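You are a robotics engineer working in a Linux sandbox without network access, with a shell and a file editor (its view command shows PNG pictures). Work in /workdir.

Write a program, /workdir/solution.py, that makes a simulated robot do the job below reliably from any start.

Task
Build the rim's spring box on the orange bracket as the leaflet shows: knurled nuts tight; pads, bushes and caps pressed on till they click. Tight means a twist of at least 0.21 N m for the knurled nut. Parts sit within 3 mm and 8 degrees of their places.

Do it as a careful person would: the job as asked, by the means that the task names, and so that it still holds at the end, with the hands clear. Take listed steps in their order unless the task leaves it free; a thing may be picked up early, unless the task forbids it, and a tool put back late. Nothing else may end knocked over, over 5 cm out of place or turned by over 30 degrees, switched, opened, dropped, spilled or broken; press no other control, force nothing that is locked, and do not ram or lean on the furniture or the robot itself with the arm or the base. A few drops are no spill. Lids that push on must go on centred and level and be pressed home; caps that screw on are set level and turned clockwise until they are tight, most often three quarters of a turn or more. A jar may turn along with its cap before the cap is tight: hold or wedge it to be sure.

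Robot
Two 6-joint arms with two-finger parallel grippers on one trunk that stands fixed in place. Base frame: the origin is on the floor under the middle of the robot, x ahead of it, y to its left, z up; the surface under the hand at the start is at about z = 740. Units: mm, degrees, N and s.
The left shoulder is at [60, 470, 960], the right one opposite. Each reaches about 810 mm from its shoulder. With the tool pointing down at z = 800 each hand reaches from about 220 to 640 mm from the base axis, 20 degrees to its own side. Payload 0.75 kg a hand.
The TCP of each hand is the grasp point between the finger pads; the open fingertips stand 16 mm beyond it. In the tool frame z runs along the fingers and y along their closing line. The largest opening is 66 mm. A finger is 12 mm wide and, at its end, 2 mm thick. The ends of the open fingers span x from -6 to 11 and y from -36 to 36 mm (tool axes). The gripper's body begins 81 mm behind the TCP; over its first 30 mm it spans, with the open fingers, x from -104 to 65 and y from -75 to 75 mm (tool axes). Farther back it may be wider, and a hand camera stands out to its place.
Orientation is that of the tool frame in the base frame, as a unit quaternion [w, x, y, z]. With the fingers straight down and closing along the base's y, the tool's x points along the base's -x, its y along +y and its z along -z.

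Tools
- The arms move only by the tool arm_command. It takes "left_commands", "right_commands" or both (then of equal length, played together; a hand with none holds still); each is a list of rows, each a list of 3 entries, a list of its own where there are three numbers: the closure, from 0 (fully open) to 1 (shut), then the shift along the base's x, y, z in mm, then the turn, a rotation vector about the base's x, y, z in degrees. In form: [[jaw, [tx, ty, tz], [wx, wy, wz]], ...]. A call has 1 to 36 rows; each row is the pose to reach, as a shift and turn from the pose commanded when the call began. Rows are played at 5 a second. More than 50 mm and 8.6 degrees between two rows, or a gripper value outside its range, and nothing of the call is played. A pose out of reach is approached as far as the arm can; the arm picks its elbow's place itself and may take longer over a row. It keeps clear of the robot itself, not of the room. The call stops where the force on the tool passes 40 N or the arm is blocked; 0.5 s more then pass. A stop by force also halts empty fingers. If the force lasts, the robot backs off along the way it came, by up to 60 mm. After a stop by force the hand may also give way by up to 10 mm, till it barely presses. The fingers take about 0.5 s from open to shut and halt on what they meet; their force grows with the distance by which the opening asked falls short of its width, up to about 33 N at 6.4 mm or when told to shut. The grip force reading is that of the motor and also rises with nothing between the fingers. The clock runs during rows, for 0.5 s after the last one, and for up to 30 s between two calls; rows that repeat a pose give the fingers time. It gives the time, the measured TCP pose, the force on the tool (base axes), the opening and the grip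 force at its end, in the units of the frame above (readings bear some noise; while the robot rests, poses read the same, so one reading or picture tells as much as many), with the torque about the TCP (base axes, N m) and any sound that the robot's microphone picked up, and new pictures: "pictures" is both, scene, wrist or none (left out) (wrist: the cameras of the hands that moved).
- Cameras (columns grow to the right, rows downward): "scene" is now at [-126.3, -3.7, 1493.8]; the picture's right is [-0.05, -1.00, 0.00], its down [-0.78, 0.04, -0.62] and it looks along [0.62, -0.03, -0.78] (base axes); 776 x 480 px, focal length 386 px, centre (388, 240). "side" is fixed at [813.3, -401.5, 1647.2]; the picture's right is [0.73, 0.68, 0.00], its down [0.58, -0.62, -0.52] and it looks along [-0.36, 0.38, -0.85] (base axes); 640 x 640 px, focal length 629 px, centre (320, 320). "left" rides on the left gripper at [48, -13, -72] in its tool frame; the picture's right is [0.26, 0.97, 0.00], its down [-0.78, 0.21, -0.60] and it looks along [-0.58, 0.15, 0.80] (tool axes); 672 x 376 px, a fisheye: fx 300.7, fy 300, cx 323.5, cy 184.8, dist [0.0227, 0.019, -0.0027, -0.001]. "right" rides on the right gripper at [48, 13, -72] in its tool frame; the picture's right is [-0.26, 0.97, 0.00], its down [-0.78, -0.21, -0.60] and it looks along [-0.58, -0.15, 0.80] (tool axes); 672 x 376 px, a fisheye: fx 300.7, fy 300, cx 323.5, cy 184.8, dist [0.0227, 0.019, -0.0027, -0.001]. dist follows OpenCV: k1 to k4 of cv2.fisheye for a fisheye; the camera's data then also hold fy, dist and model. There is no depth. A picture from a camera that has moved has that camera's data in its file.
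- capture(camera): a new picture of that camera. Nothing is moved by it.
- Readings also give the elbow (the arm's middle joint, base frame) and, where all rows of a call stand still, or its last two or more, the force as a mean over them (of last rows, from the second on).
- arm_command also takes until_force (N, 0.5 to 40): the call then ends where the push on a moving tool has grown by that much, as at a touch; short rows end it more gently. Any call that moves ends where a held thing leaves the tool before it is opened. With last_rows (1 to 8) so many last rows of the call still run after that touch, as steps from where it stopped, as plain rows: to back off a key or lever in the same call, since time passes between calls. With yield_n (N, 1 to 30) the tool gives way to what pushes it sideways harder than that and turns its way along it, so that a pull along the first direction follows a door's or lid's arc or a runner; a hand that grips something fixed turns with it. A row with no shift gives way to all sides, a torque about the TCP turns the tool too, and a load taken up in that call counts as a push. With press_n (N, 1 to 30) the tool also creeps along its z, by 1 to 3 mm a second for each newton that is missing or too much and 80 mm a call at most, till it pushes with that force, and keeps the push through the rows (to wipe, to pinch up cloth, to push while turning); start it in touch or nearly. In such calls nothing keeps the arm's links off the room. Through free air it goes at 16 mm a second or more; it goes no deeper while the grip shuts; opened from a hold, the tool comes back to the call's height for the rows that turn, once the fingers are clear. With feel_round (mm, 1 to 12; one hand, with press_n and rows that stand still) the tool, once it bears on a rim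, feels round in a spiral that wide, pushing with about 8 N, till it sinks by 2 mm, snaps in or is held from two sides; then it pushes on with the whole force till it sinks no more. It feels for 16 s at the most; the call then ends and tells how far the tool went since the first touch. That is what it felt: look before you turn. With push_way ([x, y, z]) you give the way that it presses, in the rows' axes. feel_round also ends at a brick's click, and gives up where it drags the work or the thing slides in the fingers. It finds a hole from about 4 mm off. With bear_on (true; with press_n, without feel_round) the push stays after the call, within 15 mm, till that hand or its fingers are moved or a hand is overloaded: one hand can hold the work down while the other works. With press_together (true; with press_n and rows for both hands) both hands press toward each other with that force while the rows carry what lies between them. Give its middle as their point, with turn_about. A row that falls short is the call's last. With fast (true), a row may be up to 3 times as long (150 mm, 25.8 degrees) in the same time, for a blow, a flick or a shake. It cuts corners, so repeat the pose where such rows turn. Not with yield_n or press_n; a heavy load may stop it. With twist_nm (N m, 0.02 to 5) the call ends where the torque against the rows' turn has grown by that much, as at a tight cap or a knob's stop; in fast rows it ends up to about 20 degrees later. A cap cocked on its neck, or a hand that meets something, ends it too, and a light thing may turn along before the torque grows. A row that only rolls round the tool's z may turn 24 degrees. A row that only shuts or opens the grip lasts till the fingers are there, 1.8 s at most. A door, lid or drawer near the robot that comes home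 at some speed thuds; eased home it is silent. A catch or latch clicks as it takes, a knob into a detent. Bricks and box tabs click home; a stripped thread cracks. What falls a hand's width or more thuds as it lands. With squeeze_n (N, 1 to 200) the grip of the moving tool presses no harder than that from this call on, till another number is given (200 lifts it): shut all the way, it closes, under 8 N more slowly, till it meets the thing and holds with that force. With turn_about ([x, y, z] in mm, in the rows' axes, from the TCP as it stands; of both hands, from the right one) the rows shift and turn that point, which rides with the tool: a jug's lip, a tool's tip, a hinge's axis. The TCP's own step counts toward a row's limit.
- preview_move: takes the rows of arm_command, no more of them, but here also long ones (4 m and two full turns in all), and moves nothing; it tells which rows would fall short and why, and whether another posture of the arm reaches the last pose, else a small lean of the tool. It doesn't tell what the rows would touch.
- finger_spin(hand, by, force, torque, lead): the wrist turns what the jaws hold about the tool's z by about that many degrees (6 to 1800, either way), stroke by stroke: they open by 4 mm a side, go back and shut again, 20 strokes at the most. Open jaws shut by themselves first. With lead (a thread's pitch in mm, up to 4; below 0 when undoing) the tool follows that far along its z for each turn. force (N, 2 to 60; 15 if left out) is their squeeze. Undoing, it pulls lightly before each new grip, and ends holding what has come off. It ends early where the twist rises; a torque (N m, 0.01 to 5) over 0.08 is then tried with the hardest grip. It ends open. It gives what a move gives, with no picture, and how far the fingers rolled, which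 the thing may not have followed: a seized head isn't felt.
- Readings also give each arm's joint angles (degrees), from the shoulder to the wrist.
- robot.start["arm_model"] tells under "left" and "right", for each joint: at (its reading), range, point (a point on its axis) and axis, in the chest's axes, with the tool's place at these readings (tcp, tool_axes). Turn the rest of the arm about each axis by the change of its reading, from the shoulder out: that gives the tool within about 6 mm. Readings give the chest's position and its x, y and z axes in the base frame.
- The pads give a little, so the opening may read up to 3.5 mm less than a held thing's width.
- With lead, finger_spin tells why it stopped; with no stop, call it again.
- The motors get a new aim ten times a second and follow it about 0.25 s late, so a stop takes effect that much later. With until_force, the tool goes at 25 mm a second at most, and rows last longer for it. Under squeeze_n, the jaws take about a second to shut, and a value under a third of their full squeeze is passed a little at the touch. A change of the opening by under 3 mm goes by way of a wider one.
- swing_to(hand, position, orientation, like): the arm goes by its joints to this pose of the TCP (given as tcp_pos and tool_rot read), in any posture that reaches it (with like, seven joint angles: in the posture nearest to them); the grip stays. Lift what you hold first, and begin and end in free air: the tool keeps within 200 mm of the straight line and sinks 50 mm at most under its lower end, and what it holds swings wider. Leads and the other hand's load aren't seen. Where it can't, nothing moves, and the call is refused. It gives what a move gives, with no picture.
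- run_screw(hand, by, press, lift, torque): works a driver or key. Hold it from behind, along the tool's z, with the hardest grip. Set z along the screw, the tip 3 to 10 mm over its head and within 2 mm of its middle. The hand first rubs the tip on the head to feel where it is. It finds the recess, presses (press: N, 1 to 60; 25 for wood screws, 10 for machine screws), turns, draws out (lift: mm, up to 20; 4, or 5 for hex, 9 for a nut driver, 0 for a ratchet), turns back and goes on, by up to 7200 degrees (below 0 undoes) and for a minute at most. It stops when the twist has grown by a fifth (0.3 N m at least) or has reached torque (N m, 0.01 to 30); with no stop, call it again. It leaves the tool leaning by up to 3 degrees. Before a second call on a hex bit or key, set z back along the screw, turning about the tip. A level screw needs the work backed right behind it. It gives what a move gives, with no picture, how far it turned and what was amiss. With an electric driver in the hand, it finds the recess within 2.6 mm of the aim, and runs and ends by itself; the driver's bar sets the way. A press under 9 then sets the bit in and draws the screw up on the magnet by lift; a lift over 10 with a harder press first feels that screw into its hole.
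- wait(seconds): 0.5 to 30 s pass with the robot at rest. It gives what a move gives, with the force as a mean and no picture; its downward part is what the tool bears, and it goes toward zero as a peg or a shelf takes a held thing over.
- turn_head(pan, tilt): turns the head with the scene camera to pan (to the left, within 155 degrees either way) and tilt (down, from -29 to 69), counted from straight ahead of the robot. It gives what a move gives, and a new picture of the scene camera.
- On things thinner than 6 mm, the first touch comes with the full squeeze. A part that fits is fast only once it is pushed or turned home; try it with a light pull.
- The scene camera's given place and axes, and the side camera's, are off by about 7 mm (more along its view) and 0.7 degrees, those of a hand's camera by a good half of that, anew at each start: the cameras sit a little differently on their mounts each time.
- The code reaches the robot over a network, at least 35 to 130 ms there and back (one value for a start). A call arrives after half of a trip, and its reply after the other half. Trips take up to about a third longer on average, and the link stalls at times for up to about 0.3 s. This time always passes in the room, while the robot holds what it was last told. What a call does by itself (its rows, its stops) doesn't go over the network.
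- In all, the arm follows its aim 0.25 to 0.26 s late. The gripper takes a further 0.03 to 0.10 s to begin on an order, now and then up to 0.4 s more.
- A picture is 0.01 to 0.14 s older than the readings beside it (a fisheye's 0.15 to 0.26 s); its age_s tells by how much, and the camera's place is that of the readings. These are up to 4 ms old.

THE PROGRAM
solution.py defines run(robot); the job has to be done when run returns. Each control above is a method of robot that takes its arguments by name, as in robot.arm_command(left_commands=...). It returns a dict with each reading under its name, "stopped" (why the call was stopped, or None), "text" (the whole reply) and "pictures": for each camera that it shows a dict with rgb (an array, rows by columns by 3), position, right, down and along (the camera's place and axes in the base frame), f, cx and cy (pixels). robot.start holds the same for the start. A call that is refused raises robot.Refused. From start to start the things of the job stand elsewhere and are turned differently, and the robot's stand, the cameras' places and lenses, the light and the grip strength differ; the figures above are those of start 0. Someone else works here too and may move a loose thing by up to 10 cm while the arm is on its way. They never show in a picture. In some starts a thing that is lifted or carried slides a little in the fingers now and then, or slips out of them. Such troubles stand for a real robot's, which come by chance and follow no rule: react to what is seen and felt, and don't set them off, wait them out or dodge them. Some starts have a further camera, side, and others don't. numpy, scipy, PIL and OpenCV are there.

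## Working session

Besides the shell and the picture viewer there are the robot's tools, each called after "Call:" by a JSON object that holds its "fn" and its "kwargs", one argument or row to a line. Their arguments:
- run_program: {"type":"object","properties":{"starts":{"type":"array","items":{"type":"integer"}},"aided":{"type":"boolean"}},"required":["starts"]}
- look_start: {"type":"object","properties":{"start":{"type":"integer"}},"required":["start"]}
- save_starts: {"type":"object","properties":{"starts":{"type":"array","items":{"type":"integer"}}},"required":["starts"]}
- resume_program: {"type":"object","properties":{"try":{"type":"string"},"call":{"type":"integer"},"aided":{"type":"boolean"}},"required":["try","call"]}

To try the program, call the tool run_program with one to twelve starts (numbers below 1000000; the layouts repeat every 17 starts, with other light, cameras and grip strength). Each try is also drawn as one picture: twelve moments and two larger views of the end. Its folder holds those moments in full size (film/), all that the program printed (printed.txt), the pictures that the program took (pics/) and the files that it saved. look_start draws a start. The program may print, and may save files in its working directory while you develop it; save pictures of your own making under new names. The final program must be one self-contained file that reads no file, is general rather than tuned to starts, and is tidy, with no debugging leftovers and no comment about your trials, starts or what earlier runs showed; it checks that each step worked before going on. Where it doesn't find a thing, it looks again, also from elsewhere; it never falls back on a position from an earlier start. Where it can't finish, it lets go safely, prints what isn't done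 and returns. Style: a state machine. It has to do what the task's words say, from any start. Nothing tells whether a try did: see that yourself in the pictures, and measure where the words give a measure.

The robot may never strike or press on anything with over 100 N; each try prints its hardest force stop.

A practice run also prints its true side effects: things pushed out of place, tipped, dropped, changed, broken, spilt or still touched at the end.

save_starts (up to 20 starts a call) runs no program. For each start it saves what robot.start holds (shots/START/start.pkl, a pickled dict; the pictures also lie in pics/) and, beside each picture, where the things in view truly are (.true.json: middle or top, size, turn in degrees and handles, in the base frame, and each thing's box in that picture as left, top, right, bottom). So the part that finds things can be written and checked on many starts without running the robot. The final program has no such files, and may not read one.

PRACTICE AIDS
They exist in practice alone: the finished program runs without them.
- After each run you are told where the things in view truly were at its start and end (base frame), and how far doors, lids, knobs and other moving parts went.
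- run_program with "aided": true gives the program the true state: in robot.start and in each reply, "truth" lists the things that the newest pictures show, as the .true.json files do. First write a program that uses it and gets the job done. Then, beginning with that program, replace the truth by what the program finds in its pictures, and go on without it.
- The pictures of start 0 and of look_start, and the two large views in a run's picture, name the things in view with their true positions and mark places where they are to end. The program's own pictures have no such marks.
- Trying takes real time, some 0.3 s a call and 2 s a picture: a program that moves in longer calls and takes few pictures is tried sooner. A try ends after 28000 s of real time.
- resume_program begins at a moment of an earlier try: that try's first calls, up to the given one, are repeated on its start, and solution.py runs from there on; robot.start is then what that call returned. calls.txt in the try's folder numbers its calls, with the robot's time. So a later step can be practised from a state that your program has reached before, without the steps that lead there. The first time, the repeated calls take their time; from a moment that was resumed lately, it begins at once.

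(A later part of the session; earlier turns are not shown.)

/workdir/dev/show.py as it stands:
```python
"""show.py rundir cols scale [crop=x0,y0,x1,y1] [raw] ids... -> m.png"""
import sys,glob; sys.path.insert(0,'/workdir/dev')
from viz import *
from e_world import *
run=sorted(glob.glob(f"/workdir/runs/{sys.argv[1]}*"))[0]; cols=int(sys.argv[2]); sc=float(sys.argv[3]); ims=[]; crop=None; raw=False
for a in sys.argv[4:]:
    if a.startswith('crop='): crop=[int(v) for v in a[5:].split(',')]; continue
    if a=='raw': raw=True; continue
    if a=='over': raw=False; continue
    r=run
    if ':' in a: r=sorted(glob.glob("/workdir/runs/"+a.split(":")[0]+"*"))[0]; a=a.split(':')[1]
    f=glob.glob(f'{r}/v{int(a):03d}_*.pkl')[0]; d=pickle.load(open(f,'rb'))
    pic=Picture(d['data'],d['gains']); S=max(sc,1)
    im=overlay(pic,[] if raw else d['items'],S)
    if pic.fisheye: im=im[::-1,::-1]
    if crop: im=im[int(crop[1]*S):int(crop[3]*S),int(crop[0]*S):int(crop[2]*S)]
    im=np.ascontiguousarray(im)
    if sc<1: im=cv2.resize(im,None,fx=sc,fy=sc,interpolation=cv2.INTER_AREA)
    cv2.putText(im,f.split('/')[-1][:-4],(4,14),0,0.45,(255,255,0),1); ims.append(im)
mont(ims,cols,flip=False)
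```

Call:
{"fn": "run_program", "kwargs": {
  "starts": [200,201,202,203,204,205,206,207,208,209,210,211]
}}

```text
start 200: the program ran to its end; ended at 1955 s after 1071 calls; force stops 0; side effects: none; picture: runs/049_start200/film.png
truly, at the start (base frame, mm): rim bracket middle [585.0, 18.0, 794.0], turned -76.0 degrees; rocker plate middle [679.0, 230.0, 754.0], turned -88.0 degrees; hinge pin middle [704.0, -291.0, 770.0], turned -4.0 degrees; spring cup middle [521.0, 340.0, 757.0], turned -69.0 degrees; coil spring middle [587.0, -183.0, 774.0], turned -94.0 degrees; spring keeper middle [580.0, -283.0, 758.0], turned -94.0 degrees; keeper washer middle [534.0, -179.0, 761.0], turned -94.0 degrees; spring cup middle [539.0, 293.0, 757.0], turned -69.0 degrees; coil spring middle [584.0, -233.0, 774.0], turned -24.0 degrees; spring keeper middle [576.0, -333.0, 758.0], turned -94.0 degrees; keeper washer middle [531.0, -229.0, 761.0], turned -94.0 degrees; pin cap middle [712.0, -171.0, 770.0], turned -4.0 degrees; bump pad middle [455.0, 368.0, 760.0], turned -69.0 degrees; mounting bush middle [490.0, 275.0, 759.0], turned -69.0 degrees; knurled nut middle [527.0, -279.0, 758.0], turned -94.0 degrees; thread cap middle [479.0, -225.0, 759.0], turned -94.0 degrees
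truly, at the end (base frame, mm): rim bracket middle [299.0, -26.0, 794.0], turned -99.0 degrees; rocker plate middle [304.0, -27.0, 775.0], turned -99.0 degrees; hinge pin middle [250.0, -17.0, 771.0], turned -9.0 degrees; spring cup middle [317.0, -57.0, 770.0], turned -112.0 degrees; coil spring middle [325.0, -1.0, 790.0], turned -79.0 degrees; spring keeper middle [325.0, -1.0, 814.0], turned -65.0 degrees; keeper washer middle [325.0, -2.0, 822.0], turned -126.0 degrees; spring cup middle [325.0, -1.0, 770.0], turned -19.0 degrees; coil spring middle [316.0, -56.0, 790.0], turned 7.0 degrees; spring keeper middle [317.0, -56.0, 814.0], turned -57.0 degrees; keeper washer middle [316.0, -56.0, 822.0], turned -127.0 degrees; pin cap middle [260.0, 47.0, 771.0], turned -9.0 degrees; bump pad middle [352.0, -64.0, 753.0], turned 111.0 degrees; mounting bush middle [332.0, -106.0, 748.0], turned -110.0 degrees; knurled nut middle [325.0, -2.0, 829.0], turned -121.0 degrees; thread cap middle [325.0, -2.0, 846.0], turned -66.0 degrees
Setback in SECURE: the pin does not go home

start 201: the program ran to its end; ended at 1701 s after 931 calls; force stops 0; side effects: none; picture: runs/049_start201/film.png
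truly, at the start (base frame, mm): rim bracket middle [566.0, 16.0, 794.0], turned -78.0 degrees; rocker plate middle [663.0, 244.0, 754.0], turned -107.0 degrees; hinge pin middle [677.0, -278.0, 770.0], turned 9.0 degrees; spring cup middle [500.0, 311.0, 757.0], turned -91.0 degrees; coil spring middle [504.0, -176.0, 774.0], turned -90.0 degrees; spring keeper middle [505.0, -276.0, 758.0], turned -90.0 degrees; keeper washer middle [451.0, -176.0, 761.0], turned -90.0 degrees; spring cup middle [498.0, 261.0, 757.0], turned -91.0 degrees; coil spring middle [504.0, -226.0, 774.0], turned -20.0 degrees; spring keeper middle [505.0, -326.0, 758.0], turned -90.0 degrees; keeper washer middle [451.0, -226.0, 761.0], turned -90.0 degrees; pin cap middle [659.0, -160.0, 770.0], turned 9.0 degrees; bump pad middle [449.0, 362.0, 760.0], turned -91.0 degrees; mounting bush middle [446.0, 262.0, 759.0], turned -91.0 degrees; knurled nut middle [452.0, -276.0, 758.0], turned -90.0 degrees; thread cap middle [399.0, -226.0, 759.0], turned -90.0 degrees
truly, at the end (base frame, mm): rim bracket middle [297.0, -37.0, 794.0], turned -96.0 degrees; rocker plate middle [301.0, -36.0, 775.0], turned -96.0 degrees; hinge pin middle [247.0, -30.0, 771.0], turned -6.0 degrees; spring cup middle [316.0, -66.0, 770.0], turned -121.0 degrees; coil spring middle [322.0, -11.0, 790.0], turned -73.0 degrees; spring keeper middle [322.0, -12.0, 814.0], turned -62.0 degrees; keeper washer middle [321.0, -11.0, 822.0], turned -128.0 degrees; spring cup middle [321.0, -12.0, 770.0], turned -17.0 degrees; coil spring middle [315.0, -66.0, 790.0], turned 0.0 degrees; spring keeper middle [316.0, -67.0, 814.0], turned -59.0 degrees; keeper washer middle [316.0, -67.0, 822.0], turned -137.0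 degrees; pin cap middle [253.0, 34.0, 771.0], turned -6.0 degrees; bump pad middle [352.0, -73.0, 753.0], turned 103.0 degrees; mounting bush middle [334.0, -115.0, 748.0], turned -131.0 degrees; knurled nut middle [321.0, -11.0, 829.0], turned -114.0 degrees; thread cap middle [321.0, -11.0, 846.0], turned -64.0 degrees
Setback in FETCH: the bush is not where it was

start 202: the program ran to its end; ended at 1898 s after 495 calls; force stops 0; side effects: none; picture: runs/049_start202/film.png
truly, at the start (base frame, mm): rim bracket middle [576.0, 31.0, 794.0], turned -82.0 degrees; rocker plate middle [670.0, 260.0, 754.0], turned -81.0 degrees; hinge pin middle [674.0, -270.0, 770.0], turned 16.0 degrees; spring cup middle [472.0, 282.0, 757.0], turned -117.0 degrees; coil spring middle [495.0, -143.0, 774.0], turned -90.0 degrees; spring keeper middle [495.0, -243.0, 758.0], turned -90.0 degrees; keeper washer middle [442.0, -143.0, 761.0], turned -90.0 degrees; spring cup middle [449.0, 238.0, 757.0], turned -117.0 degrees; coil spring middle [495.0, -193.0, 774.0], turned -20.0 degrees; spring keeper middle [496.0, -293.0, 758.0], turned -90.0 degrees; keeper washer middle [442.0, -193.0, 761.0], turned -90.0 degrees; pin cap middle [641.0, -155.0, 770.0], turned 16.0 degrees; bump pad middle [449.0, 351.0, 760.0], turned -117.0 degrees; mounting bush middle [403.0, 262.0, 759.0], turned -117.0 degrees; knurled nut middle [442.0, -243.0, 758.0], turned -90.0 degrees; thread cap middle [390.0, -194.0, 759.0], turned -90.0 degrees
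truly, at the end (base frame, mm): rim bracket middle [315.0, -3.0, 794.0], turned -90.0 degrees; rocker plate middle [321.0, -2.0, 775.0], turned -90.0 degrees; hinge pin middle [279.0, -312.0, 747.0], turned -56.0 degrees; spring cup middle [472.0, 282.0, 757.0], turned -117.0 degrees; coil spring middle [496.0, -144.0, 774.0], turned -90.0 degrees; spring keeper middle [497.0, -244.0, 758.0], turned -90.0 degrees; keeper washer middle [443.0, -143.0, 761.0], turned -90.0 degrees; spring cup middle [449.0, 237.0, 757.0], turned -117.0 degrees; coil spring middle [496.0, -194.0, 774.0], turned -20.0 degrees; spring keeper middle [497.0, -294.0, 758.0], turned -90.0 degrees; keeper washer middle [443.0, -193.0, 761.0], turned -90.0 degrees; pin cap middle [641.0, -155.0, 770.0], turned 9.0 degrees; bump pad middle [373.0, -33.0, 753.0], turned 83.0 degrees; mounting bush middle [360.0, -77.0, 748.0], turned -130.0 degrees; knurled nut middle [444.0, -244.0, 758.0], turned -90.0 degrees; thread cap middle [391.0, -194.0, 759.0], turned -90.0 degrees
Setback in FETCH: the pad is not where it was
Setback in FIT: the bracket is not where it was
Setback in FIT: the bracket is not where it was
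Setback in FETCH: the right hand has come down on something
Setback in FETCH: the right hand has come down on something
Setback in FETCH: the right hand has come down on something
Setback in FETCH: the pin is not where it was
Setback in FETCH: the pin is not where it was
Setback in FETCH: the right hand has come down on something
Setback in REGRASP: the pin is not where it was
Not done, since the pin is not where it was: pin, pin cap, cup, cup, spring, spring, keeper, keeper, washer, washer, nut, nut, thread cap, thread cap

start 203: the program ran to its end; ended at 1729 s after 984 calls; force stops 0; side effects: none; picture: runs/049_start203/film.png
truly, at the start (base frame, mm): rim bracket middle [531.0, 18.0, 794.0], turned -89.0 degrees; rocker plate middle [664.0, 235.0, 754.0], turned -123.0 degrees; hinge pin middle [601.0, -301.0, 770.0], turned 6.0 degrees; spring cup middle [496.0, 279.0, 757.0], turned -74.0 degrees; coil spring middle [520.0, -194.0, 774.0], turned -100.0 degrees; spring keeper middle [502.0, -293.0, 758.0], turned -100.0 degrees; keeper washer middle [467.0, -185.0, 761.0], turned -100.0 degrees; spring cup middle [509.0, 231.0, 757.0], turned -74.0 degrees; coil spring middle [511.0, -243.0, 774.0], turned -30.0 degrees; spring keeper middle [492.0, -342.0, 758.0], turned -100.0 degrees; keeper washer middle [458.0, -234.0, 761.0], turned -100.0 degrees; pin cap middle [588.0, -182.0, 770.0], turned 6.0 degrees; bump pad middle [432.0, 313.0, 760.0], turned -74.0 degrees; mounting bush middle [459.0, 217.0, 759.0], turned -74.0 degrees; knurled nut middle [449.0, -283.0, 758.0], turned -100.0 degrees; thread cap middle [407.0, -224.0, 759.0], turned -100.0 degrees
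truly, at the end (base frame, mm): rim bracket middle [293.0, -33.0, 794.0], turned -96.0 degrees; rocker plate middle [298.0, -32.0, 775.0], turned -97.0 degrees; hinge pin middle [243.0, -26.0, 771.0], turned -6.0 degrees; spring cup middle [312.0, -63.0, 770.0], turned -99.0 degrees; coil spring middle [316.0, -7.0, 790.0], turned -80.0 degrees; spring keeper middle [317.0, -7.0, 814.0], turned -69.0 degrees; keeper washer middle [318.0, -7.0, 822.0], turned -123.0 degrees; spring cup middle [318.0, -7.0, 770.0], turned -20.0 degrees; coil spring middle [312.0, -63.0, 790.0], turned -25.0 degrees; spring keeper middle [312.0, -63.0, 814.0], turned -66.0 degrees; keeper washer middle [312.0, -63.0, 822.0], turned -130.0 degrees; pin cap middle [250.0, 39.0, 771.0], turned -6.0 degrees; bump pad middle [348.0, -69.0, 753.0], turned 132.0 degrees; mounting bush middle [330.0, -111.0, 748.0], turned -96.0 degrees; knurled nut middle [318.0, -7.0, 829.0], turned -124.0 degrees; thread cap middle [318.0, -7.0, 846.0], turned -77.0 degrees
Setback in FETCH: the right arm was stopped in row 8 (right hand): the held thing left the tool; the commanded pose is now the measured one

start 204: the program ran to its end; ended at 1768 s after 960 calls; force stops 0; side effects: none; picture: runs/049_start204/film.png
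truly, at the start (base frame, mm): rim bracket middle [587.0, 13.0, 794.0], turned -82.0 degrees; rocker plate middle [647.0, 245.0, 754.0], turned -95.0 degrees; hinge pin middle [671.0, -267.0, 770.0], turned 0.0 degrees; spring cup middle [471.0, 290.0, 757.0], turned -117.0 degrees; coil spring middle [574.0, -196.0, 774.0], turned -99.0 degrees; spring keeper middle [559.0, -295.0, 758.0], turned -99.0 degrees; keeper washer middle [521.0, -188.0, 761.0], turned -99.0 degrees; spring cup middle [448.0, 245.0, 757.0], turned -117.0 degrees; coil spring middle [566.0, -246.0, 774.0], turned -29.0 degrees; spring keeper middle [551.0, -344.0, 758.0], turned -99.0 degrees; keeper washer middle [514.0, -238.0, 761.0], turned -99.0 degrees; pin cap middle [670.0, -147.0, 770.0], turned 0.0 degrees; bump pad middle [447.0, 358.0, 760.0], turned -117.0 degrees; mounting bush middle [402.0, 269.0, 759.0], turned -117.0 degrees; knurled nut middle [506.0, -287.0, 758.0], turned -99.0 degrees; thread cap middle [463.0, -230.0, 759.0], turned -99.0 degrees
truly, at the end (base frame, mm): rim bracket middle [305.0, -39.0, 794.0], turned -96.0 degrees; rocker plate middle [310.0, -38.0, 775.0], turned -97.0 degrees; hinge pin middle [256.0, -32.0, 771.0], turned -6.0 degrees; spring cup middle [323.0, -69.0, 770.0], turned -146.0 degrees; coil spring middle [330.0, -13.0, 790.0], turned -83.0 degrees; spring keeper middle [330.0, -13.0, 814.0], turned -69.0 degrees; keeper washer middle [330.0, -13.0, 822.0], turned -130.0 degrees; spring cup middle [331.0, -14.0, 770.0], turned -19.0 degrees; coil spring middle [323.0, -69.0, 790.0], turned -1.0 degrees; spring keeper middle [324.0, -69.0, 814.0], turned -68.0 degrees; keeper washer middle [324.0, -69.0, 822.0], turned -135.0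 degrees; pin cap middle [263.0, 33.0, 771.0], turned -6.0 degrees; bump pad middle [360.0, -75.0, 753.0], turned 71.0 degrees; mounting bush middle [342.0, -117.0, 748.0], turned -144.0 degrees; knurled nut middle [330.0, -13.0, 829.0], turned -112.0 degrees; thread cap middle [330.0, -13.0, 846.0], turned -74.0 degrees

start 205: the program ran to its end; ended at 1831 s after 1001 calls; force stops 0; side effects: none; picture: runs/049_start205/film.png
truly, at the start (base frame, mm): rim bracket middle [576.0, 32.0, 794.0], turned -97.0 degrees; rocker plate middle [664.0, 211.0, 754.0], turned -83.0 degrees; hinge pin middle [658.0, -282.0, 770.0], turned -22.0 degrees; spring cup middle [486.0, 287.0, 757.0], turned -106.0 degrees; coil spring middle [545.0, -131.0, 774.0], turned -93.0 degrees; spring keeper middle [540.0, -231.0, 758.0], turned -93.0 degrees; keeper washer middle [492.0, -128.0, 761.0], turned -93.0 degrees; spring cup middle [472.0, 239.0, 757.0], turned -106.0 degrees; coil spring middle [542.0, -181.0, 774.0], turned -23.0 degrees; spring keeper middle [537.0, -281.0, 758.0], turned -93.0 degrees; keeper washer middle [489.0, -178.0, 761.0], turned -93.0 degrees; pin cap middle [704.0, -171.0, 770.0], turned -22.0 degrees; bump pad middle [450.0, 349.0, 760.0], turned -106.0 degrees; mounting bush middle [422.0, 253.0, 759.0], turned -106.0 degrees; knurled nut middle [487.0, -228.0, 758.0], turned -93.0 degrees; thread cap middle [438.0, -175.0, 759.0], turned -93.0 degrees
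truly, at the end (base frame, mm): rim bracket middle [304.0, -32.0, 794.0], turned -95.0 degrees; rocker plate middle [309.0, -32.0, 775.0], turned -95.0 degrees; hinge pin middle [254.0, -26.0, 771.0], turned -5.0 degrees; spring cup middle [324.0, -62.0, 770.0], turned -131.0 degrees; coil spring middle [328.0, -6.0, 790.0], turned -78.0 degrees; spring keeper middle [328.0, -6.0, 814.0], turned -67.0 degrees; keeper washer middle [329.0, -6.0, 822.0], turned -127.0 degrees; spring cup middle [328.0, -6.0, 770.0], turned -18.0 degrees; coil spring middle [323.0, -62.0, 790.0], turned 1.0 degrees; spring keeper middle [324.0, -62.0, 814.0], turned -57.0 degrees; keeper washer middle [324.0, -62.0, 822.0], turned -109.0 degrees; pin cap middle [260.0, 39.0, 771.0], turned -5.0 degrees; bump pad middle [359.0, -67.0, 753.0], turned 72.0 degrees; mounting bush middle [343.0, -110.0, 748.0], turned -125.0 degrees; knurled nut middle [329.0, -6.0, 829.0], turned -108.0 degrees; thread cap middle [329.0, -6.0, 846.0], turned -71.0 degrees
Setback in FIT: the left arm was stopped in row 18 (left hand): the held thing left the tool; the commanded pose is now the measured one

start 206: the program ran to its end; ended at 1923 s after 1077 calls; force stops 0; side effects: none; picture: runs/049_start206/film.png
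truly, at the start (base frame, mm): rim bracket middle [532.0, -4.0, 794.0], turned -78.0 degrees; rocker plate middle [666.0, 257.0, 754.0], turned -58.0 degrees; hinge pin middle [696.0, -197.0, 770.0], turned 12.0 degrees; spring cup middle [492.0, 307.0, 757.0], turned -86.0 degrees; coil spring middle [511.0, -158.0, 774.0], turned -89.0 degrees; spring keeper middle [514.0, -258.0, 758.0], turned -89.0 degrees; keeper washer middle [458.0, -159.0, 761.0], turned -89.0 degrees; spring cup middle [495.0, 257.0, 757.0], turned -86.0 degrees; coil spring middle [513.0, -208.0, 774.0], turned -19.0 degrees; spring keeper middle [515.0, -308.0, 758.0], turned -89.0 degrees; keeper washer middle [460.0, -209.0, 761.0], turned -89.0 degrees; pin cap middle [671.0, -79.0, 770.0], turned 12.0 degrees; bump pad middle [437.0, 353.0, 760.0], turned -86.0 degrees; mounting bush middle [443.0, 254.0, 759.0], turned -86.0 degrees; knurled nut middle [461.0, -259.0, 758.0], turned -89.0 degrees; thread cap middle [408.0, -211.0, 759.0], turned -89.0 degrees
truly, at the end (base frame, mm): rim bracket middle [319.0, -18.0, 794.0], turned -87.0 degrees; rocker plate middle [325.0, -19.0, 775.0], turned -88.0 degrees; hinge pin middle [270.0, -20.0, 771.0], turned 3.0 degrees; spring cup middle [342.0, -45.0, 770.0], turned -105.0 degrees; coil spring middle [341.0, 10.0, 790.0], turned -68.0 degrees; spring keeper middle [341.0, 10.0, 814.0], turned -46.0 degrees; keeper washer middle [340.0, 11.0, 822.0], turned -117.0 degrees; spring cup middle [340.0, 10.0, 770.0], turned -10.0 degrees; coil spring middle [342.0, -46.0, 790.0], turned 13.0 degrees; spring keeper middle [343.0, -45.0, 814.0], turned -48.0 degrees; keeper washer middle [343.0, -45.0, 822.0], turned -120.0 degrees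; pin cap middle [266.0, 45.0, 771.0], turned 3.0 degrees; bump pad middle [379.0, -45.0, 753.0], turned 123.0 degrees; mounting bush middle [368.0, -90.0, 748.0], turned -98.0 degrees; knurled nut middle [340.0, 11.0, 829.0], turned -95.0 degrees; thread cap middle [340.0, 11.0, 846.0], turned -74.0 degrees
Setback in BRING: the right arm does not reach
Setback in FETCH: the bush is not where it was

start 207: the program ran to its end; ended at 1760 s after 978 calls; force stops 0; side effects: none; picture: runs/049_start207/film.png
truly, at the start (base frame, mm): rim bracket middle [578.0, 8.0, 794.0], turned -91.0 degrees; rocker plate middle [659.0, 203.0, 754.0], turned -107.0 degrees; hinge pin middle [609.0, -300.0, 770.0], turned 17.0 degrees; spring cup middle [470.0, 271.0, 757.0], turned -63.0 degrees; coil spring middle [427.0, -147.0, 774.0], turned -70.0 degrees; spring keeper middle [460.0, -241.0, 758.0], turned -70.0 degrees; keeper washer middle [377.0, -165.0, 761.0], turned -70.0 degrees; spring cup middle [492.0, 226.0, 757.0], turned -63.0 degrees; coil spring middle [443.0, -194.0, 774.0], turned 0.0 degrees; spring keeper middle [477.0, -289.0, 758.0], turned -70.0 degrees; keeper washer middle [394.0, -212.0, 761.0], turned -70.0 degrees; pin cap middle [573.0, -186.0, 770.0], turned 17.0 degrees; bump pad middle [401.0, 292.0, 760.0], turned -63.0 degrees; mounting bush middle [446.0, 203.0, 759.0], turned -63.0 degrees; knurled nut middle [410.0, -259.0, 758.0], turned -70.0 degrees; thread cap middle [345.0, -230.0, 759.0], turned -70.0 degrees
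truly, at the end (base frame, mm): rim bracket middle [314.0, -10.0, 794.0], turned -93.0 degrees; rocker plate middle [319.0, -11.0, 775.0], turned -93.0 degrees; hinge pin middle [263.0, -6.0, 771.0], turned -3.0 degrees; spring cup middle [335.0, -40.0, 770.0], turned -82.0 degrees; coil spring middle [336.0, 17.0, 790.0], turned -78.0 degrees; spring keeper middle [337.0, 16.0, 814.0], turned -49.0 degrees; keeper washer middle [337.0, 16.0, 822.0], turned -125.0 degrees; spring cup middle [337.0, 17.0, 770.0], turned -5.0 degrees; coil spring middle [335.0, -40.0, 790.0], turned 17.0 degrees; spring keeper middle [335.0, -40.0, 814.0], turned -43.0 degrees; keeper washer middle [335.0, -39.0, 822.0], turned -126.0 degrees; pin cap middle [267.0, 58.0, 771.0], turned -3.0 degrees; bump pad middle [370.0, -43.0, 753.0], turned 140.0 degrees; mounting bush middle [355.0, -86.0, 748.0], turned -81.0 degrees; knurled nut middle [337.0, 17.0, 829.0], turned -108.0 degrees; thread cap middle [337.0, 17.0, 846.0], turned -46.0 degrees
Setback in FETCH: the keeper is not where it was

start 208: the program ran to its end; ended at 1889 s after 1075 calls; force stops 0; side effects: none; picture: runs/049_start208/film.png
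truly, at the start (base frame, mm): rim bracket middle [609.0, 28.0, 794.0], turned -85.0 degrees; rocker plate middle [659.0, 228.0, 754.0], turned -76.0 degrees; hinge pin middle [676.0, -246.0, 770.0], turned -12.0 degrees; spring cup middle [479.0, 324.0, 757.0], turned -69.0 degrees; coil spring middle [521.0, -153.0, 774.0], turned -64.0 degrees; spring keeper middle [565.0, -243.0, 758.0], turned -64.0 degrees; keeper washer middle [473.0, -176.0, 761.0], turned -64.0 degrees; spring cup middle [497.0, 278.0, 757.0], turned -69.0 degrees; coil spring middle [543.0, -198.0, 774.0], turned 6.0 degrees; spring keeper middle [586.0, -288.0, 758.0], turned -64.0 degrees; keeper washer middle [495.0, -221.0, 761.0], turned -64.0 degrees; pin cap middle [700.0, -128.0, 770.0], turned -12.0 degrees; bump pad middle [413.0, 352.0, 760.0], turned -69.0 degrees; mounting bush middle [448.0, 259.0, 759.0], turned -69.0 degrees; knurled nut middle [517.0, -266.0, 758.0], turned -64.0 degrees; thread cap middle [448.0, -244.0, 759.0], turned -64.0 degrees
truly, at the end (base frame, mm): rim bracket middle [321.0, -19.0, 794.0], turned -92.0 degrees; rocker plate middle [327.0, -20.0, 775.0], turned -92.0 degrees; hinge pin middle [271.0, -17.0, 771.0], turned -2.0 degrees; spring cup middle [341.0, -48.0, 770.0], turned -100.0 degrees; coil spring middle [343.0, 7.0, 790.0], turned -80.0 degrees; spring keeper middle [344.0, 8.0, 814.0], turned -35.0 degrees; keeper washer middle [344.0, 9.0, 822.0], turned -125.0 degrees; spring cup middle [344.0, 8.0, 770.0], turned -15.0 degrees; coil spring middle [341.0, -48.0, 790.0], turned 33.0 degrees; spring keeper middle [341.0, -48.0, 814.0], turned -28.0 degrees; keeper washer middle [342.0, -48.0, 822.0], turned -126.0 degrees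; pin cap middle [273.0, 48.0, 771.0], turned -2.0 degrees; bump pad middle [378.0, -51.0, 753.0], turned 131.0 degrees; mounting bush middle [364.0, -94.0, 748.0], turned -92.0 degrees; knurled nut middle [344.0, 8.0, 829.0], turned -108.0 degrees; thread cap middle [344.0, 8.0, 846.0], turned -38.0 degrees

start 209: the program ran to its end; ended at 1910 s after 1027 calls; force stops 0; side effects: none; picture: runs/049_start209/film.png
truly, at the start (base frame, mm): rim bracket middle [567.0, 8.0, 794.0], turned -95.0 degrees; rocker plate middle [653.0, 211.0, 754.0], turned -95.0 degrees; hinge pin middle [699.0, -232.0, 770.0], turned 3.0 degrees; spring cup middle [504.0, 279.0, 757.0], turned -106.0 degrees; coil spring middle [589.0, -201.0, 774.0], turned -111.0 degrees; spring keeper middle [554.0, -295.0, 758.0], turned -111.0 degrees; keeper washer middle [540.0, -182.0, 761.0], turned -111.0 degrees; spring cup middle [491.0, 231.0, 757.0], turned -106.0 degrees; coil spring middle [572.0, -248.0, 774.0], turned -41.0 degrees; spring keeper middle [537.0, -342.0, 758.0], turned -111.0 degrees; keeper washer middle [522.0, -229.0, 761.0], turned -111.0 degrees; pin cap middle [692.0, -112.0, 770.0], turned 3.0 degrees; bump pad middle [468.0, 341.0, 760.0], turned -106.0 degrees; mounting bush middle [441.0, 245.0, 759.0], turned -106.0 degrees; knurled nut middle [505.0, -276.0, 758.0], turned -111.0 degrees; thread cap middle [473.0, -211.0, 759.0], turned -111.0 degrees
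truly, at the end (base frame, mm): rim bracket middle [315.0, -18.0, 794.0], turned -94.0 degrees; rocker plate middle [320.0, -19.0, 775.0], turned -95.0 degrees; hinge pin middle [266.0, -12.0, 771.0], turned -4.0 degrees; spring cup middle [336.0, -47.0, 770.0], turned -130.0 degrees; coil spring middle [339.0, 9.0, 790.0], turned -86.0 degrees; spring keeper middle [339.0, 9.0, 814.0], turned -83.0 degrees; keeper washer middle [339.0, 9.0, 822.0], turned -127.0 degrees; spring cup middle [340.0, 9.0, 770.0], turned -19.0 degrees; coil spring middle [336.0, -47.0, 790.0], turned -11.0 degrees; spring keeper middle [336.0, -47.0, 814.0], turned -73.0 degrees; keeper washer middle [335.0, -47.0, 822.0], turned -127.0 degrees; pin cap middle [271.0, 52.0, 771.0], turned -4.0 degrees; bump pad middle [371.0, -52.0, 753.0], turned 97.0 degrees; mounting bush middle [355.0, -95.0, 748.0], turned -129.0 degrees; knurled nut middle [339.0, 9.0, 829.0], turned -86.0 degrees; thread cap middle [339.0, 9.0, 846.0], turned -84.0 degrees
Setback in FETCH: the nut is not where it was

start 210: the program ran to its end; ended at 1858 s after 1015 calls; force stops 0; side effects: none; picture: runs/049_start210/film.png
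truly, at the start (base frame, mm): rim bracket middle [529.0, 14.0, 794.0], turned -88.0 degrees; rocker plate middle [666.0, 245.0, 754.0], turned -78.0 degrees; hinge pin middle [688.0, -220.0, 770.0], turned -1.0 degrees; spring cup middle [501.0, 324.0, 757.0], turned -99.0 degrees; coil spring middle [580.0, -182.0, 774.0], turned -96.0 degrees; spring keeper middle [571.0, -281.0, 758.0], turned -96.0 degrees; keeper washer middle [527.0, -177.0, 761.0], turned -96.0 degrees; spring cup middle [493.0, 274.0, 757.0], turned -99.0 degrees; coil spring middle [575.0, -232.0, 774.0], turned -26.0 degrees; spring keeper middle [566.0, -331.0, 758.0], turned -96.0 degrees; keeper washer middle [523.0, -226.0, 761.0], turned -96.0 degrees; pin cap middle [689.0, -100.0, 770.0], turned -1.0 degrees; bump pad middle [457.0, 381.0, 760.0], turned -99.0 degrees; mounting bush middle [442.0, 282.0, 759.0], turned -99.0 degrees; knurled nut middle [518.0, -276.0, 758.0], turned -96.0 degrees; thread cap middle [471.0, -221.0, 759.0], turned -96.0 degrees
truly, at the end (base frame, mm): rim bracket middle [292.0, -35.0, 794.0], turned -97.0 degrees; rocker plate middle [297.0, -36.0, 775.0], turned -97.0 degrees; hinge pin middle [242.0, -28.0, 771.0], turned -6.0 degrees; spring cup middle [311.0, -65.0, 770.0], turned -136.0 degrees; coil spring middle [317.0, -10.0, 790.0], turned -81.0 degrees; spring keeper middle [317.0, -10.0, 814.0], turned -61.0 degrees; keeper washer middle [317.0, -10.0, 822.0], turned -131.0 degrees; spring cup middle [316.0, -10.0, 770.0], turned -19.0 degrees; coil spring middle [310.0, -66.0, 790.0], turned 2.0 degrees; spring keeper middle [311.0, -65.0, 814.0], turned -55.0 degrees; keeper washer middle [310.0, -65.0, 822.0], turned -130.0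 degrees; pin cap middle [250.0, 37.0, 771.0], turned -6.0 degrees; bump pad middle [346.0, -72.0, 753.0], turned 95.0 degrees; mounting bush middle [328.0, -114.0, 748.0], turned -132.0 degrees; knurled nut middle [317.0, -10.0, 829.0], turned -126.0 degrees; thread cap middle [317.0, -10.0, 846.0], turned -72.0 degrees

start 211: the program ran to its end; ended at 1972 s after 1091 calls; force stops 0; side effects: none; picture: runs/049_start211/film.png
truly, at the start (base frame, mm): rim bracket middle [596.0, 30.0, 794.0], turned -98.0 degrees; rocker plate middle [650.0, 253.0, 754.0], turned -93.0 degrees; hinge pin middle [670.0, -273.0, 770.0], turned 1.0 degrees; spring cup middle [509.0, 313.0, 757.0], turned -93.0 degrees; coil spring middle [588.0, -150.0, 774.0], turned -85.0 degrees; spring keeper middle [597.0, -249.0, 758.0], turned -85.0 degrees; keeper washer middle [535.0, -155.0, 761.0], turned -85.0 degrees; spring cup middle [507.0, 263.0, 757.0], turned -93.0 degrees; coil spring middle [592.0, -199.0, 774.0], turned -15.0 degrees; spring keeper middle [602.0, -299.0, 758.0], turned -85.0 degrees; keeper washer middle [540.0, -204.0, 761.0], turned -85.0 degrees; pin cap middle [667.0, -153.0, 770.0], turned 1.0 degrees; bump pad middle [460.0, 365.0, 760.0], turned -93.0 degrees; mounting bush middle [455.0, 265.0, 759.0], turned -93.0 degrees; knurled nut middle [544.0, -254.0, 758.0], turned -85.0 degrees; thread cap middle [488.0, -209.0, 759.0], turned -85.0 degrees
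truly, at the end (base frame, mm): rim bracket middle [334.0, -18.0, 794.0], turned -91.0 degrees; rocker plate middle [339.0, -18.0, 775.0], turned -92.0 degrees; hinge pin middle [284.0, -16.0, 771.0], turned -2.0 degrees; spring cup middle [355.0, -47.0, 770.0], turned -118.0 degrees; coil spring middle [355.0, 9.0, 790.0], turned -75.0 degrees; spring keeper middle [356.0, 10.0, 814.0], turned -63.0 degrees; keeper washer middle [357.0, 9.0, 822.0], turned -124.0 degrees; spring cup middle [356.0, 10.0, 770.0], turned -13.0 degrees; coil spring middle [355.0, -46.0, 790.0], turned 19.0 degrees; spring keeper middle [355.0, -46.0, 814.0], turned -41.0 degrees; keeper washer middle [355.0, -46.0, 822.0], turned -126.0 degrees; pin cap middle [285.0, 49.0, 771.0], turned -2.0 degrees; bump pad middle [391.0, -50.0, 753.0], turned 106.0 degrees; mounting bush middle [377.0, -94.0, 748.0], turned -116.0 degrees; knurled nut middle [356.0, 9.0, 829.0], turned -131.0 degrees; thread cap middle [356.0, 9.0, 846.0], turned -55.0 degrees
Setback in FIT: the bracket is not where it was
Setback in SECURE: the bracket is not where it was
Perhaps not done: a spring is not seen to be home
```

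```bash
cd /workdir; ./S 049; W=190 ./L 049_start202 'CKPT 5 ' 'play|settle' | head -120
```

```text
049_start200 steps=19 #389 the pin does not go home|
049_start201 steps=19 #79 the bush is not where it was|
049_start202 steps=5 #125 the pad is not where it was|#285 the bracket is not where it was|#300 the bracket is not where it was|#328 the right hand has come down on something|#357 the right hand has come down on something|#390 the right hand has come down on something|
049_start203 steps=19 #508 CHECK DOUBTS spring 5.213126940216199|#562 CHECK DOUBTS keeper 3.5719925155865155|#801 the right arm was stopped in row 8 (right hand): the held thing left the tool|
049_start204 steps=19 #487 CHECK DOUBTS spring 5.780679416394747|
049_start205 steps=19 #88 the left arm was stopped in row 18 (left hand): the held thing left the tool|
049_start206 steps=19 #44 the right arm does not reach|#97 the bush is not where it was|
049_start207 steps=19 #506 the keeper is not where it was|
049_start208 steps=19 #505 CHECK DOUBTS spring 4.976276963767475|#640 CHECK DOUBTS keeper 4.287053103927519|#652 CHECK DOUBTS keeper 4.767048437934562|#662 CHECK DOUBTS keeper 4.515978092529934|
049_start209 steps=19 #465 CHECK DOUBTS spring 5.851367783599073|#480 CHECK DOUBTS spring 6.3375991074723|#539 CHECK DOUBTS spring 6.162878830805283|#553 CHECK DOUBTS spring 6.558497292563487|#705 the nut is not where it was|
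049_start210 steps=19 #483 CHECK DOUBTS spring 5.58577488355877|#497 CHECK DOUBTS spring 6.613605013787236|#553 CHECK DOUBTS spring 4.785737903872956|
049_start211 steps=19 #305 the bracket is not where it was|#336 the bracket is not where it was|#576 CHECK DOUBTS spring 8.549695682107796|#588 CHECK DOUBTS spring 6.835451230777721|#600 CHECK DOUBTS spring 5.610197834778603|#612 CHECK DOUBTS spring 6.88561798966515|
259 CKPT 5 call 259
259 ==== FETCH pin
262 sight bracket [-0.6 -1.4 -0.9 -0.3 0.6 -0.1] share 0.96 437 v124_bracket
264 sight rack [0.4 -3.5 -3.8 0.3 1.2 0.2] share 0.8 319 v125_rack
264 hold pin tool [-18.8 -18.8 88.6] 10.0
266 sight rack [-0.3 0.1 -0.6 -0.4 -0. -0.3] share 0.92 297 v126_rack
266 part [-0. -0.2 0. -0.3 0. -0.2] share 1.0 cover 1.0 231 v127_part
268 sight rack [-0.2 0.1 0.4 -0. -0. 0.] share 0.87 273 v128_rack
268 part [-0. 0. 0.1 -0.2 0. -0.1] share 1.0 cover 1.0 237 v129_part
271 gap 9.2 33.0
271 off [-0.1 -0. 0.8]
272 part [-0.2 -0.1 -0.3 -0. -0. -0.3] share 0.66 cover 0.9 160 v130_part
272 part [-0.2 -0.1 -0.3 -0. -0. -0.3] share 0.66 cover 0.9 159 v131_part
272 in hand pin [-0.2 -0.1 -0.3 -0. -0. -0.3] 0.66
273 ==== FIT pin
273 place [-0. 0. 89.7] 1.0
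275 sight bracket [0.3 2.5 -1.2 -0. -0.1 0.3] share 0.91 116 v132_bracket
275 part [3.4 0. -2.1 0. -0.3 0.2] share 0.81 cover 0.86 190 v133_part
275 in hand pin [3.5 0. -2.1 0. -0.3 0.2] 0.81
279 sight bracket [0.5 0.3 0.1 0.1 0. -0.3] share 0.78 39 v134_bracket
279 part [0.2 0.1 -0. 0. -0. -0.4] share 0.91 cover 0.82 215 v135_part
279 in hand pin [0.2 0.1 -0. 0. -0. -0.4] 0.91
279 line up 2.0 9.1 [-0.5 -0.3 0.]
281 sight bracket [0.3 0.3 0.1 0.1 0. -0.1] share 0.86 42 v136_bracket
281 part [0.1 0. -0. 0. -0. 0.] share 0.82 cover 0.82 193 v137_part
281 in hand pin [0.1 0. -0. 0. -0. 0.] 0.82
281 line up 0.5 8.1 [-0.1 -0.5 -0.2]
282 feed -47.5 [2.1 -3.6 -55.5] [-0.4 1.2 0.4] [-3.8, -10.2, 1.1]
282 MISSED at [2.1 -3.6 -55.5] True
285 sight failed bracket 0.6590909090909091 29 v138_lost_bracket
285 TROUBLE the bracket is not where it was
285 ==== RECOVER pin
285 CKPT trouble285 call 285
288 ==== FIT pin
288 place [-0.3 0.3 89.6] 10.0
290 sight bracket [0.1 1.8 -0.5 -0. 0. 0.1] share 0.81 77 v140_bracket
290 part [-0.9 0.1 -1.7 0. -1.4 0.4] share 0.81 cover 0.85 190 v141_part
290 in hand pin [-0.6 0.1 -1.8 0. -1.4 0.4] 0.81
292 sight bracket [0.2 0.3 0.2 0.1 0. -0.4] share 0.79 26 v142_bracket
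292 part [0.4 0.1 -0. 0. 0. -0.4] share 0.69 cover 0.83 162 v143_part
292 part [0.4 0.1 -0. 0. 0. -0.4] share 0.69 cover 0.83 163 v144_part
292 in hand pin [0.4 0.1 -0. 0. 0. -0.4] 0.69
292 line up 1.1 10.5 [-0.6 -0. 0.1]
296 sight bracket [0.2 -0.4 -0.4 0. 0. -0.2] share 0.75 27 v145_bracket
296 part [0. 0. -0.1 0. -0. 0.2] share 0.83 cover 0.82 194 v146_part
296 in hand pin [0. 0. -0.1 0. -0. 0.2] 0.83
296 line up 0.3 5.3 [0.1 -0.4 0.5]
297 feed -47.5 [1.5 -2. -56.8] [-0.2 1.1 0.4] [-3.9, -10.7, 2.4]
297 MISSED at [1.5 -2. -56.8] True
300 sight failed bracket 0.6666666666666666 10 v147_lost_bracket
300 TROUBLE the bracket is not where it was
300 ==== RECOVER pin
300 CKPT trouble300 call 300
306 laid [-3.1 -1.6 4. -1.6 1. 0.3] [-4.1, -0.9, 29.5]
312 ==== SEARCH pin
315 survey bracket [321.1 2.4] -0.0 0.72 0.82
315 survey right tray [447. -210.3] 0.1 0.69 0.96
315 survey left tray [444.7 273.8] -26.8 0.81 0.77
315 survey rack [675.8 -259.6] 16.5 0.74 0.9
315 HUNT pin [280. -300. 7.] [(0.72, [270.0, -70.0, 0.0]), (0.66, [230.0, -60.0, 0.0]), (0.64, [230.0, -25.0, 0.0]), (0.64, [230.0, 0.0, 0.0])] v150_head
317 sight bracket [-6.9 2.5 1.8 -0.3 0.6 0.] share 0.92 461 v151_bracket
317 LOOK FOR pin [270. -70. 0.] 125 [(np.float64(0.7), 'bracket', [399.0, -54.0, 11.0], [-0.0, 1.0, -0.0]), (np.float64(0.65), 'table', [600.0, -183.0, 8.0], [0.4, -0.9, -0.0]), (np.float64(
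319 sight bracket [0.2 -0.4 -0.3 0.2 0.2 0.2] share 0.88 434 v153_bracket
319 LOOK FOR pin [399.1 -53.7 10.8] 93.875 [(np.float64(0.6), 'table', [443.0, -99.0, 7.0], [1.0, 0.0, -0.0]), (np.float64(0.58), 'table', [322.0, -96.0, 7.0], [1.0, 0.0, -0.0]), (np.float64
321 sight right tray [2.3 -2.7 -1.7 -0. -0.3 0.6] share 0.92 518 v155_right_tray
321 LOOK FOR pin [443.3 -98.9 6.8] 93.875 [(np.float64(0.62), 'table', [433.0, -95.0, 7.0], [1.0, 0.0, -0.0]), (np.float64(0.61), 'table', [426.0, -95.0, 7.0], [1.0, 0.0, -0.0]), (np.float64
321 ==== NEXT pin
321 CKPT 5 call 321
321 ==== FETCH pin
323 sight bracket [0.7 0.5 1.3 0.2 -0.6 -0.1] share 0.94 457 v157_bracket
323 hold pin tool [6. 1.8 0.6] 112.0
325 part [6.8 3. 0.1 0. -0. 6.2] share 0.4 cover 1.0 83 v158_part
325 part [-1. 8.3 -0. -0. 0. 3.4] share 0.6 cover 0.65 145 v159_part
325 part [10.3 -0.6 0.1 0. -0. 1.1] share 0.56 cover 0.9 132 v160_part
325 part [6.1 4.4 0.2 0. -0. 6.3] share 0.39 cover 0.94 87 v161_part
325 part [7. -6.8 0.2 -0. -0. -4.] share 0.34 cover 0.88 81 v162_part
325 part [-6. 7.1 -0.1 -0. 0. 4.] share 0.45 cover 0.66 93 v163_part
325 part [-1.9 7.9 0.1 0. -0. 4.4] share 0.41 cover 0.6 113 v164_part
325 part [4.8 -6. 0.1 -0. -0. -4.5] share 0.33 cover 0.89 71 v165_part
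325 part [8.6 -5.6 0.2 -0. -0. -7.3] share 0.25 cover 0.86 65 v166_part
325 part [-4.3 8.2 -0. -0. 0. 0.5] share 0.46 cover 0.0 111 v167_part
325 part [0.3 -1.4 -0. 0. 0. 1.2] share 0.49 cover 0.92 94 v168_part
325 part [1.5 5.7 0.1 0. -0. 6.4] share 0.3 cover 0.92 70 v169_part
325 part [0.7 -9.3 -0. 0. -0. 2.9] share 0.36 cover 0.67 47 v170_part
325 part [3.3 8.2 0. -0. -0. 0.5] share 0.47 cover 0.0 109 v171_part
325 part [4. 6.9 -0. -0. -0. -2.9] share 0.15 cover 0.01 41 v172_part
325 part [-1.4 7.2 -0.1 0. 0. 4.6] share 0.27 cover 0.76 51 v173_part
325 part [2.9 7. 0.1 -0. -0. 0.2] share 0.54 cover 0.5 177 v174_part
325 part [4.8 -4.5 0.1 -0. -0. -5.8] share 0.25 cover 0.89 47 v175_part
325 part [0.1 -5. 0.1 -0. 0. -8.1] share 0.25 cover 0.91 67 v176_part
325 part [-0. -0.8 -0. 0. 0. 0.1] share 0.02 cover 0.91 2 v177_part
325 part [4.2 -4.3 0. 0. -0. -0.1] share 0.16 cover 0.68 19 v178_part
325 part [8.4 8. 0.1 -0. -0. 0.6] share 0.47 cover 0.0 103 v179_part
325 part [3.6 -7.2 0.3 0. -0. -0.8] share 0.09 cover 0.02 23 v180_part
325 part [-0. -3.2 -0. 0. 0. -0.3] share 0.01 cover 0.9 1 v181_part
325 part [0.7 -0.7 0. 0. -0. 0.8] share 0.14 cover 0.92 13 v182_part
327 part [4.5 1.9 -0. -0. -0. -2.5] share 0.59 cover 0.86 144 v183_part
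328 TROUBLE the right hand has come down on something
328 ==== RECOVER pin
328 CKPT trouble328 call 328
333 ==== SEARCH pin
336 survey bracket [321.1 2.4] -0.0 0.72 0.82
336 survey right tray [447.1 -210.3] 0.1 0.69 0.95
336 survey left tray [445.3 274.2] -28.3 0.81 0.8
336 survey rack [675.9 -259.6] 16.5 0.73 0.93
336 HUNT pin [436.5 -96.3 7.] [(0.72, [270.0, -70.0, 0.0]), (0.66, [230.0, -60.0, 0.0]), (0.64, [230.0, -25.0, 0.0]), (0.64, [230.0, 0.0, 0.0])] v186_head
338 sight bracket [-2.1 2. -1.7 -0.4 0.6 0.1] share 0.94 478 v187_bracket
338 LOOK FOR pin [270. -70. 0.] 125 [(np.float64(0.7), 'table', [607.0, -192.0, 8.0], [0.4, -0.9, -0.0]), (np.float64(0.69), 'table', [607.0, -199.0, 8.0], [0.4, -0.9, -0.0]), (np.float64(0.
340 sight rack [3.8 -4.1 -2.8 -0.3 0.3 -0.6] share 0.86 171 v189_rack
340 LOOK FOR pin [606.6 -191.9 7.6] 93.875 [(np.float64(0.54), 'table', [535.0, -223.0, 7.0], [-0.0, 1.0, -0.0]), (np.float64(0.44), 'table', [533.0, -174.0, 7.0], [-0.0, 1.0, -0.0]), (np.fl
342 sight rack [0.5 0. -0.2 0.1 0.1 0.2] share 0.83 165 v191_rack
342 LOOK FOR pin [606.7 -199. 8.2] 93.875 [(np.float64(1.02), 'table', [494.0, -226.0, 7.0], [1.0, 0.2, -0.0]), (np.float64(0.48), 'table', [536.0, -235.0, 7.0], [-0.0, 1.0, -0.0]), (np.floa
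344 sight right tray [1.9 -1.9 -0.4 -0.1 -0.3 0.4] share 0.89 383 v193_right_tray
344 LOOK FOR pin [494.2 -225.7 6.8] 93.875 [(np.float64(0.5), 'table', [591.0, -129.0, 7.0], [1.0, 0.3, -0.0]), (np.float64(0.45), 'table', [533.0, -244.0, 8.0], [0.0, -1.0, -0.0]), (np.floa
346 sight right tray [-0.4 -0.1 -0.2 0.7 -0.3 0.1] share 0.83 418 v195_right_tray
346 LOOK FOR pin [436.5 -96.3 7.] 125 [(np.float64(0.61), 'table', [420.0, -103.0, 7.0], [1.0, 0.0, -0.0]), (np.float64(0.6), 'table', [384.0, -103.0, 7.0], [1.0, 0.0, -0.0]), (np.float64(0.
348 sight right tray [1.5 -0.7 -1.7 -0.7 -0.1 0.2] share 0.91 525 v197_right_tray
348 LOOK FOR pin [419.8 -102.6 7.] 93.875 [(np.float64(0.59), 'table', [439.0, -95.0, 7.0], [1.0, 0.0, -0.0]), (np.float64(0.58), 'table', [439.0, -95.0, 7.0], [1.0, 0.0, -0.0]), (np.float64
350 sight right tray [-1.3 0.3 1.2 0.1 0.1 -0.2] share 0.87 495 v199_right_tray
350 LOOK FOR pin [439. -95. 6.9] 93.875 [(np.float64(0.65), 'table', [426.0, -95.0, 7.0], [1.0, 0.0, -0.0]), (np.float64(0.61), 'table', [400.0, -96.0, 7.0], [1.0, 0.0, -0.0]), (np.float64(0
```

```bash
cd /workdir; python3 dev/show.py 049_start202 3 1.0 over 124 132 134 136 138 140 142 145 147
```

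```text
(no output)
```

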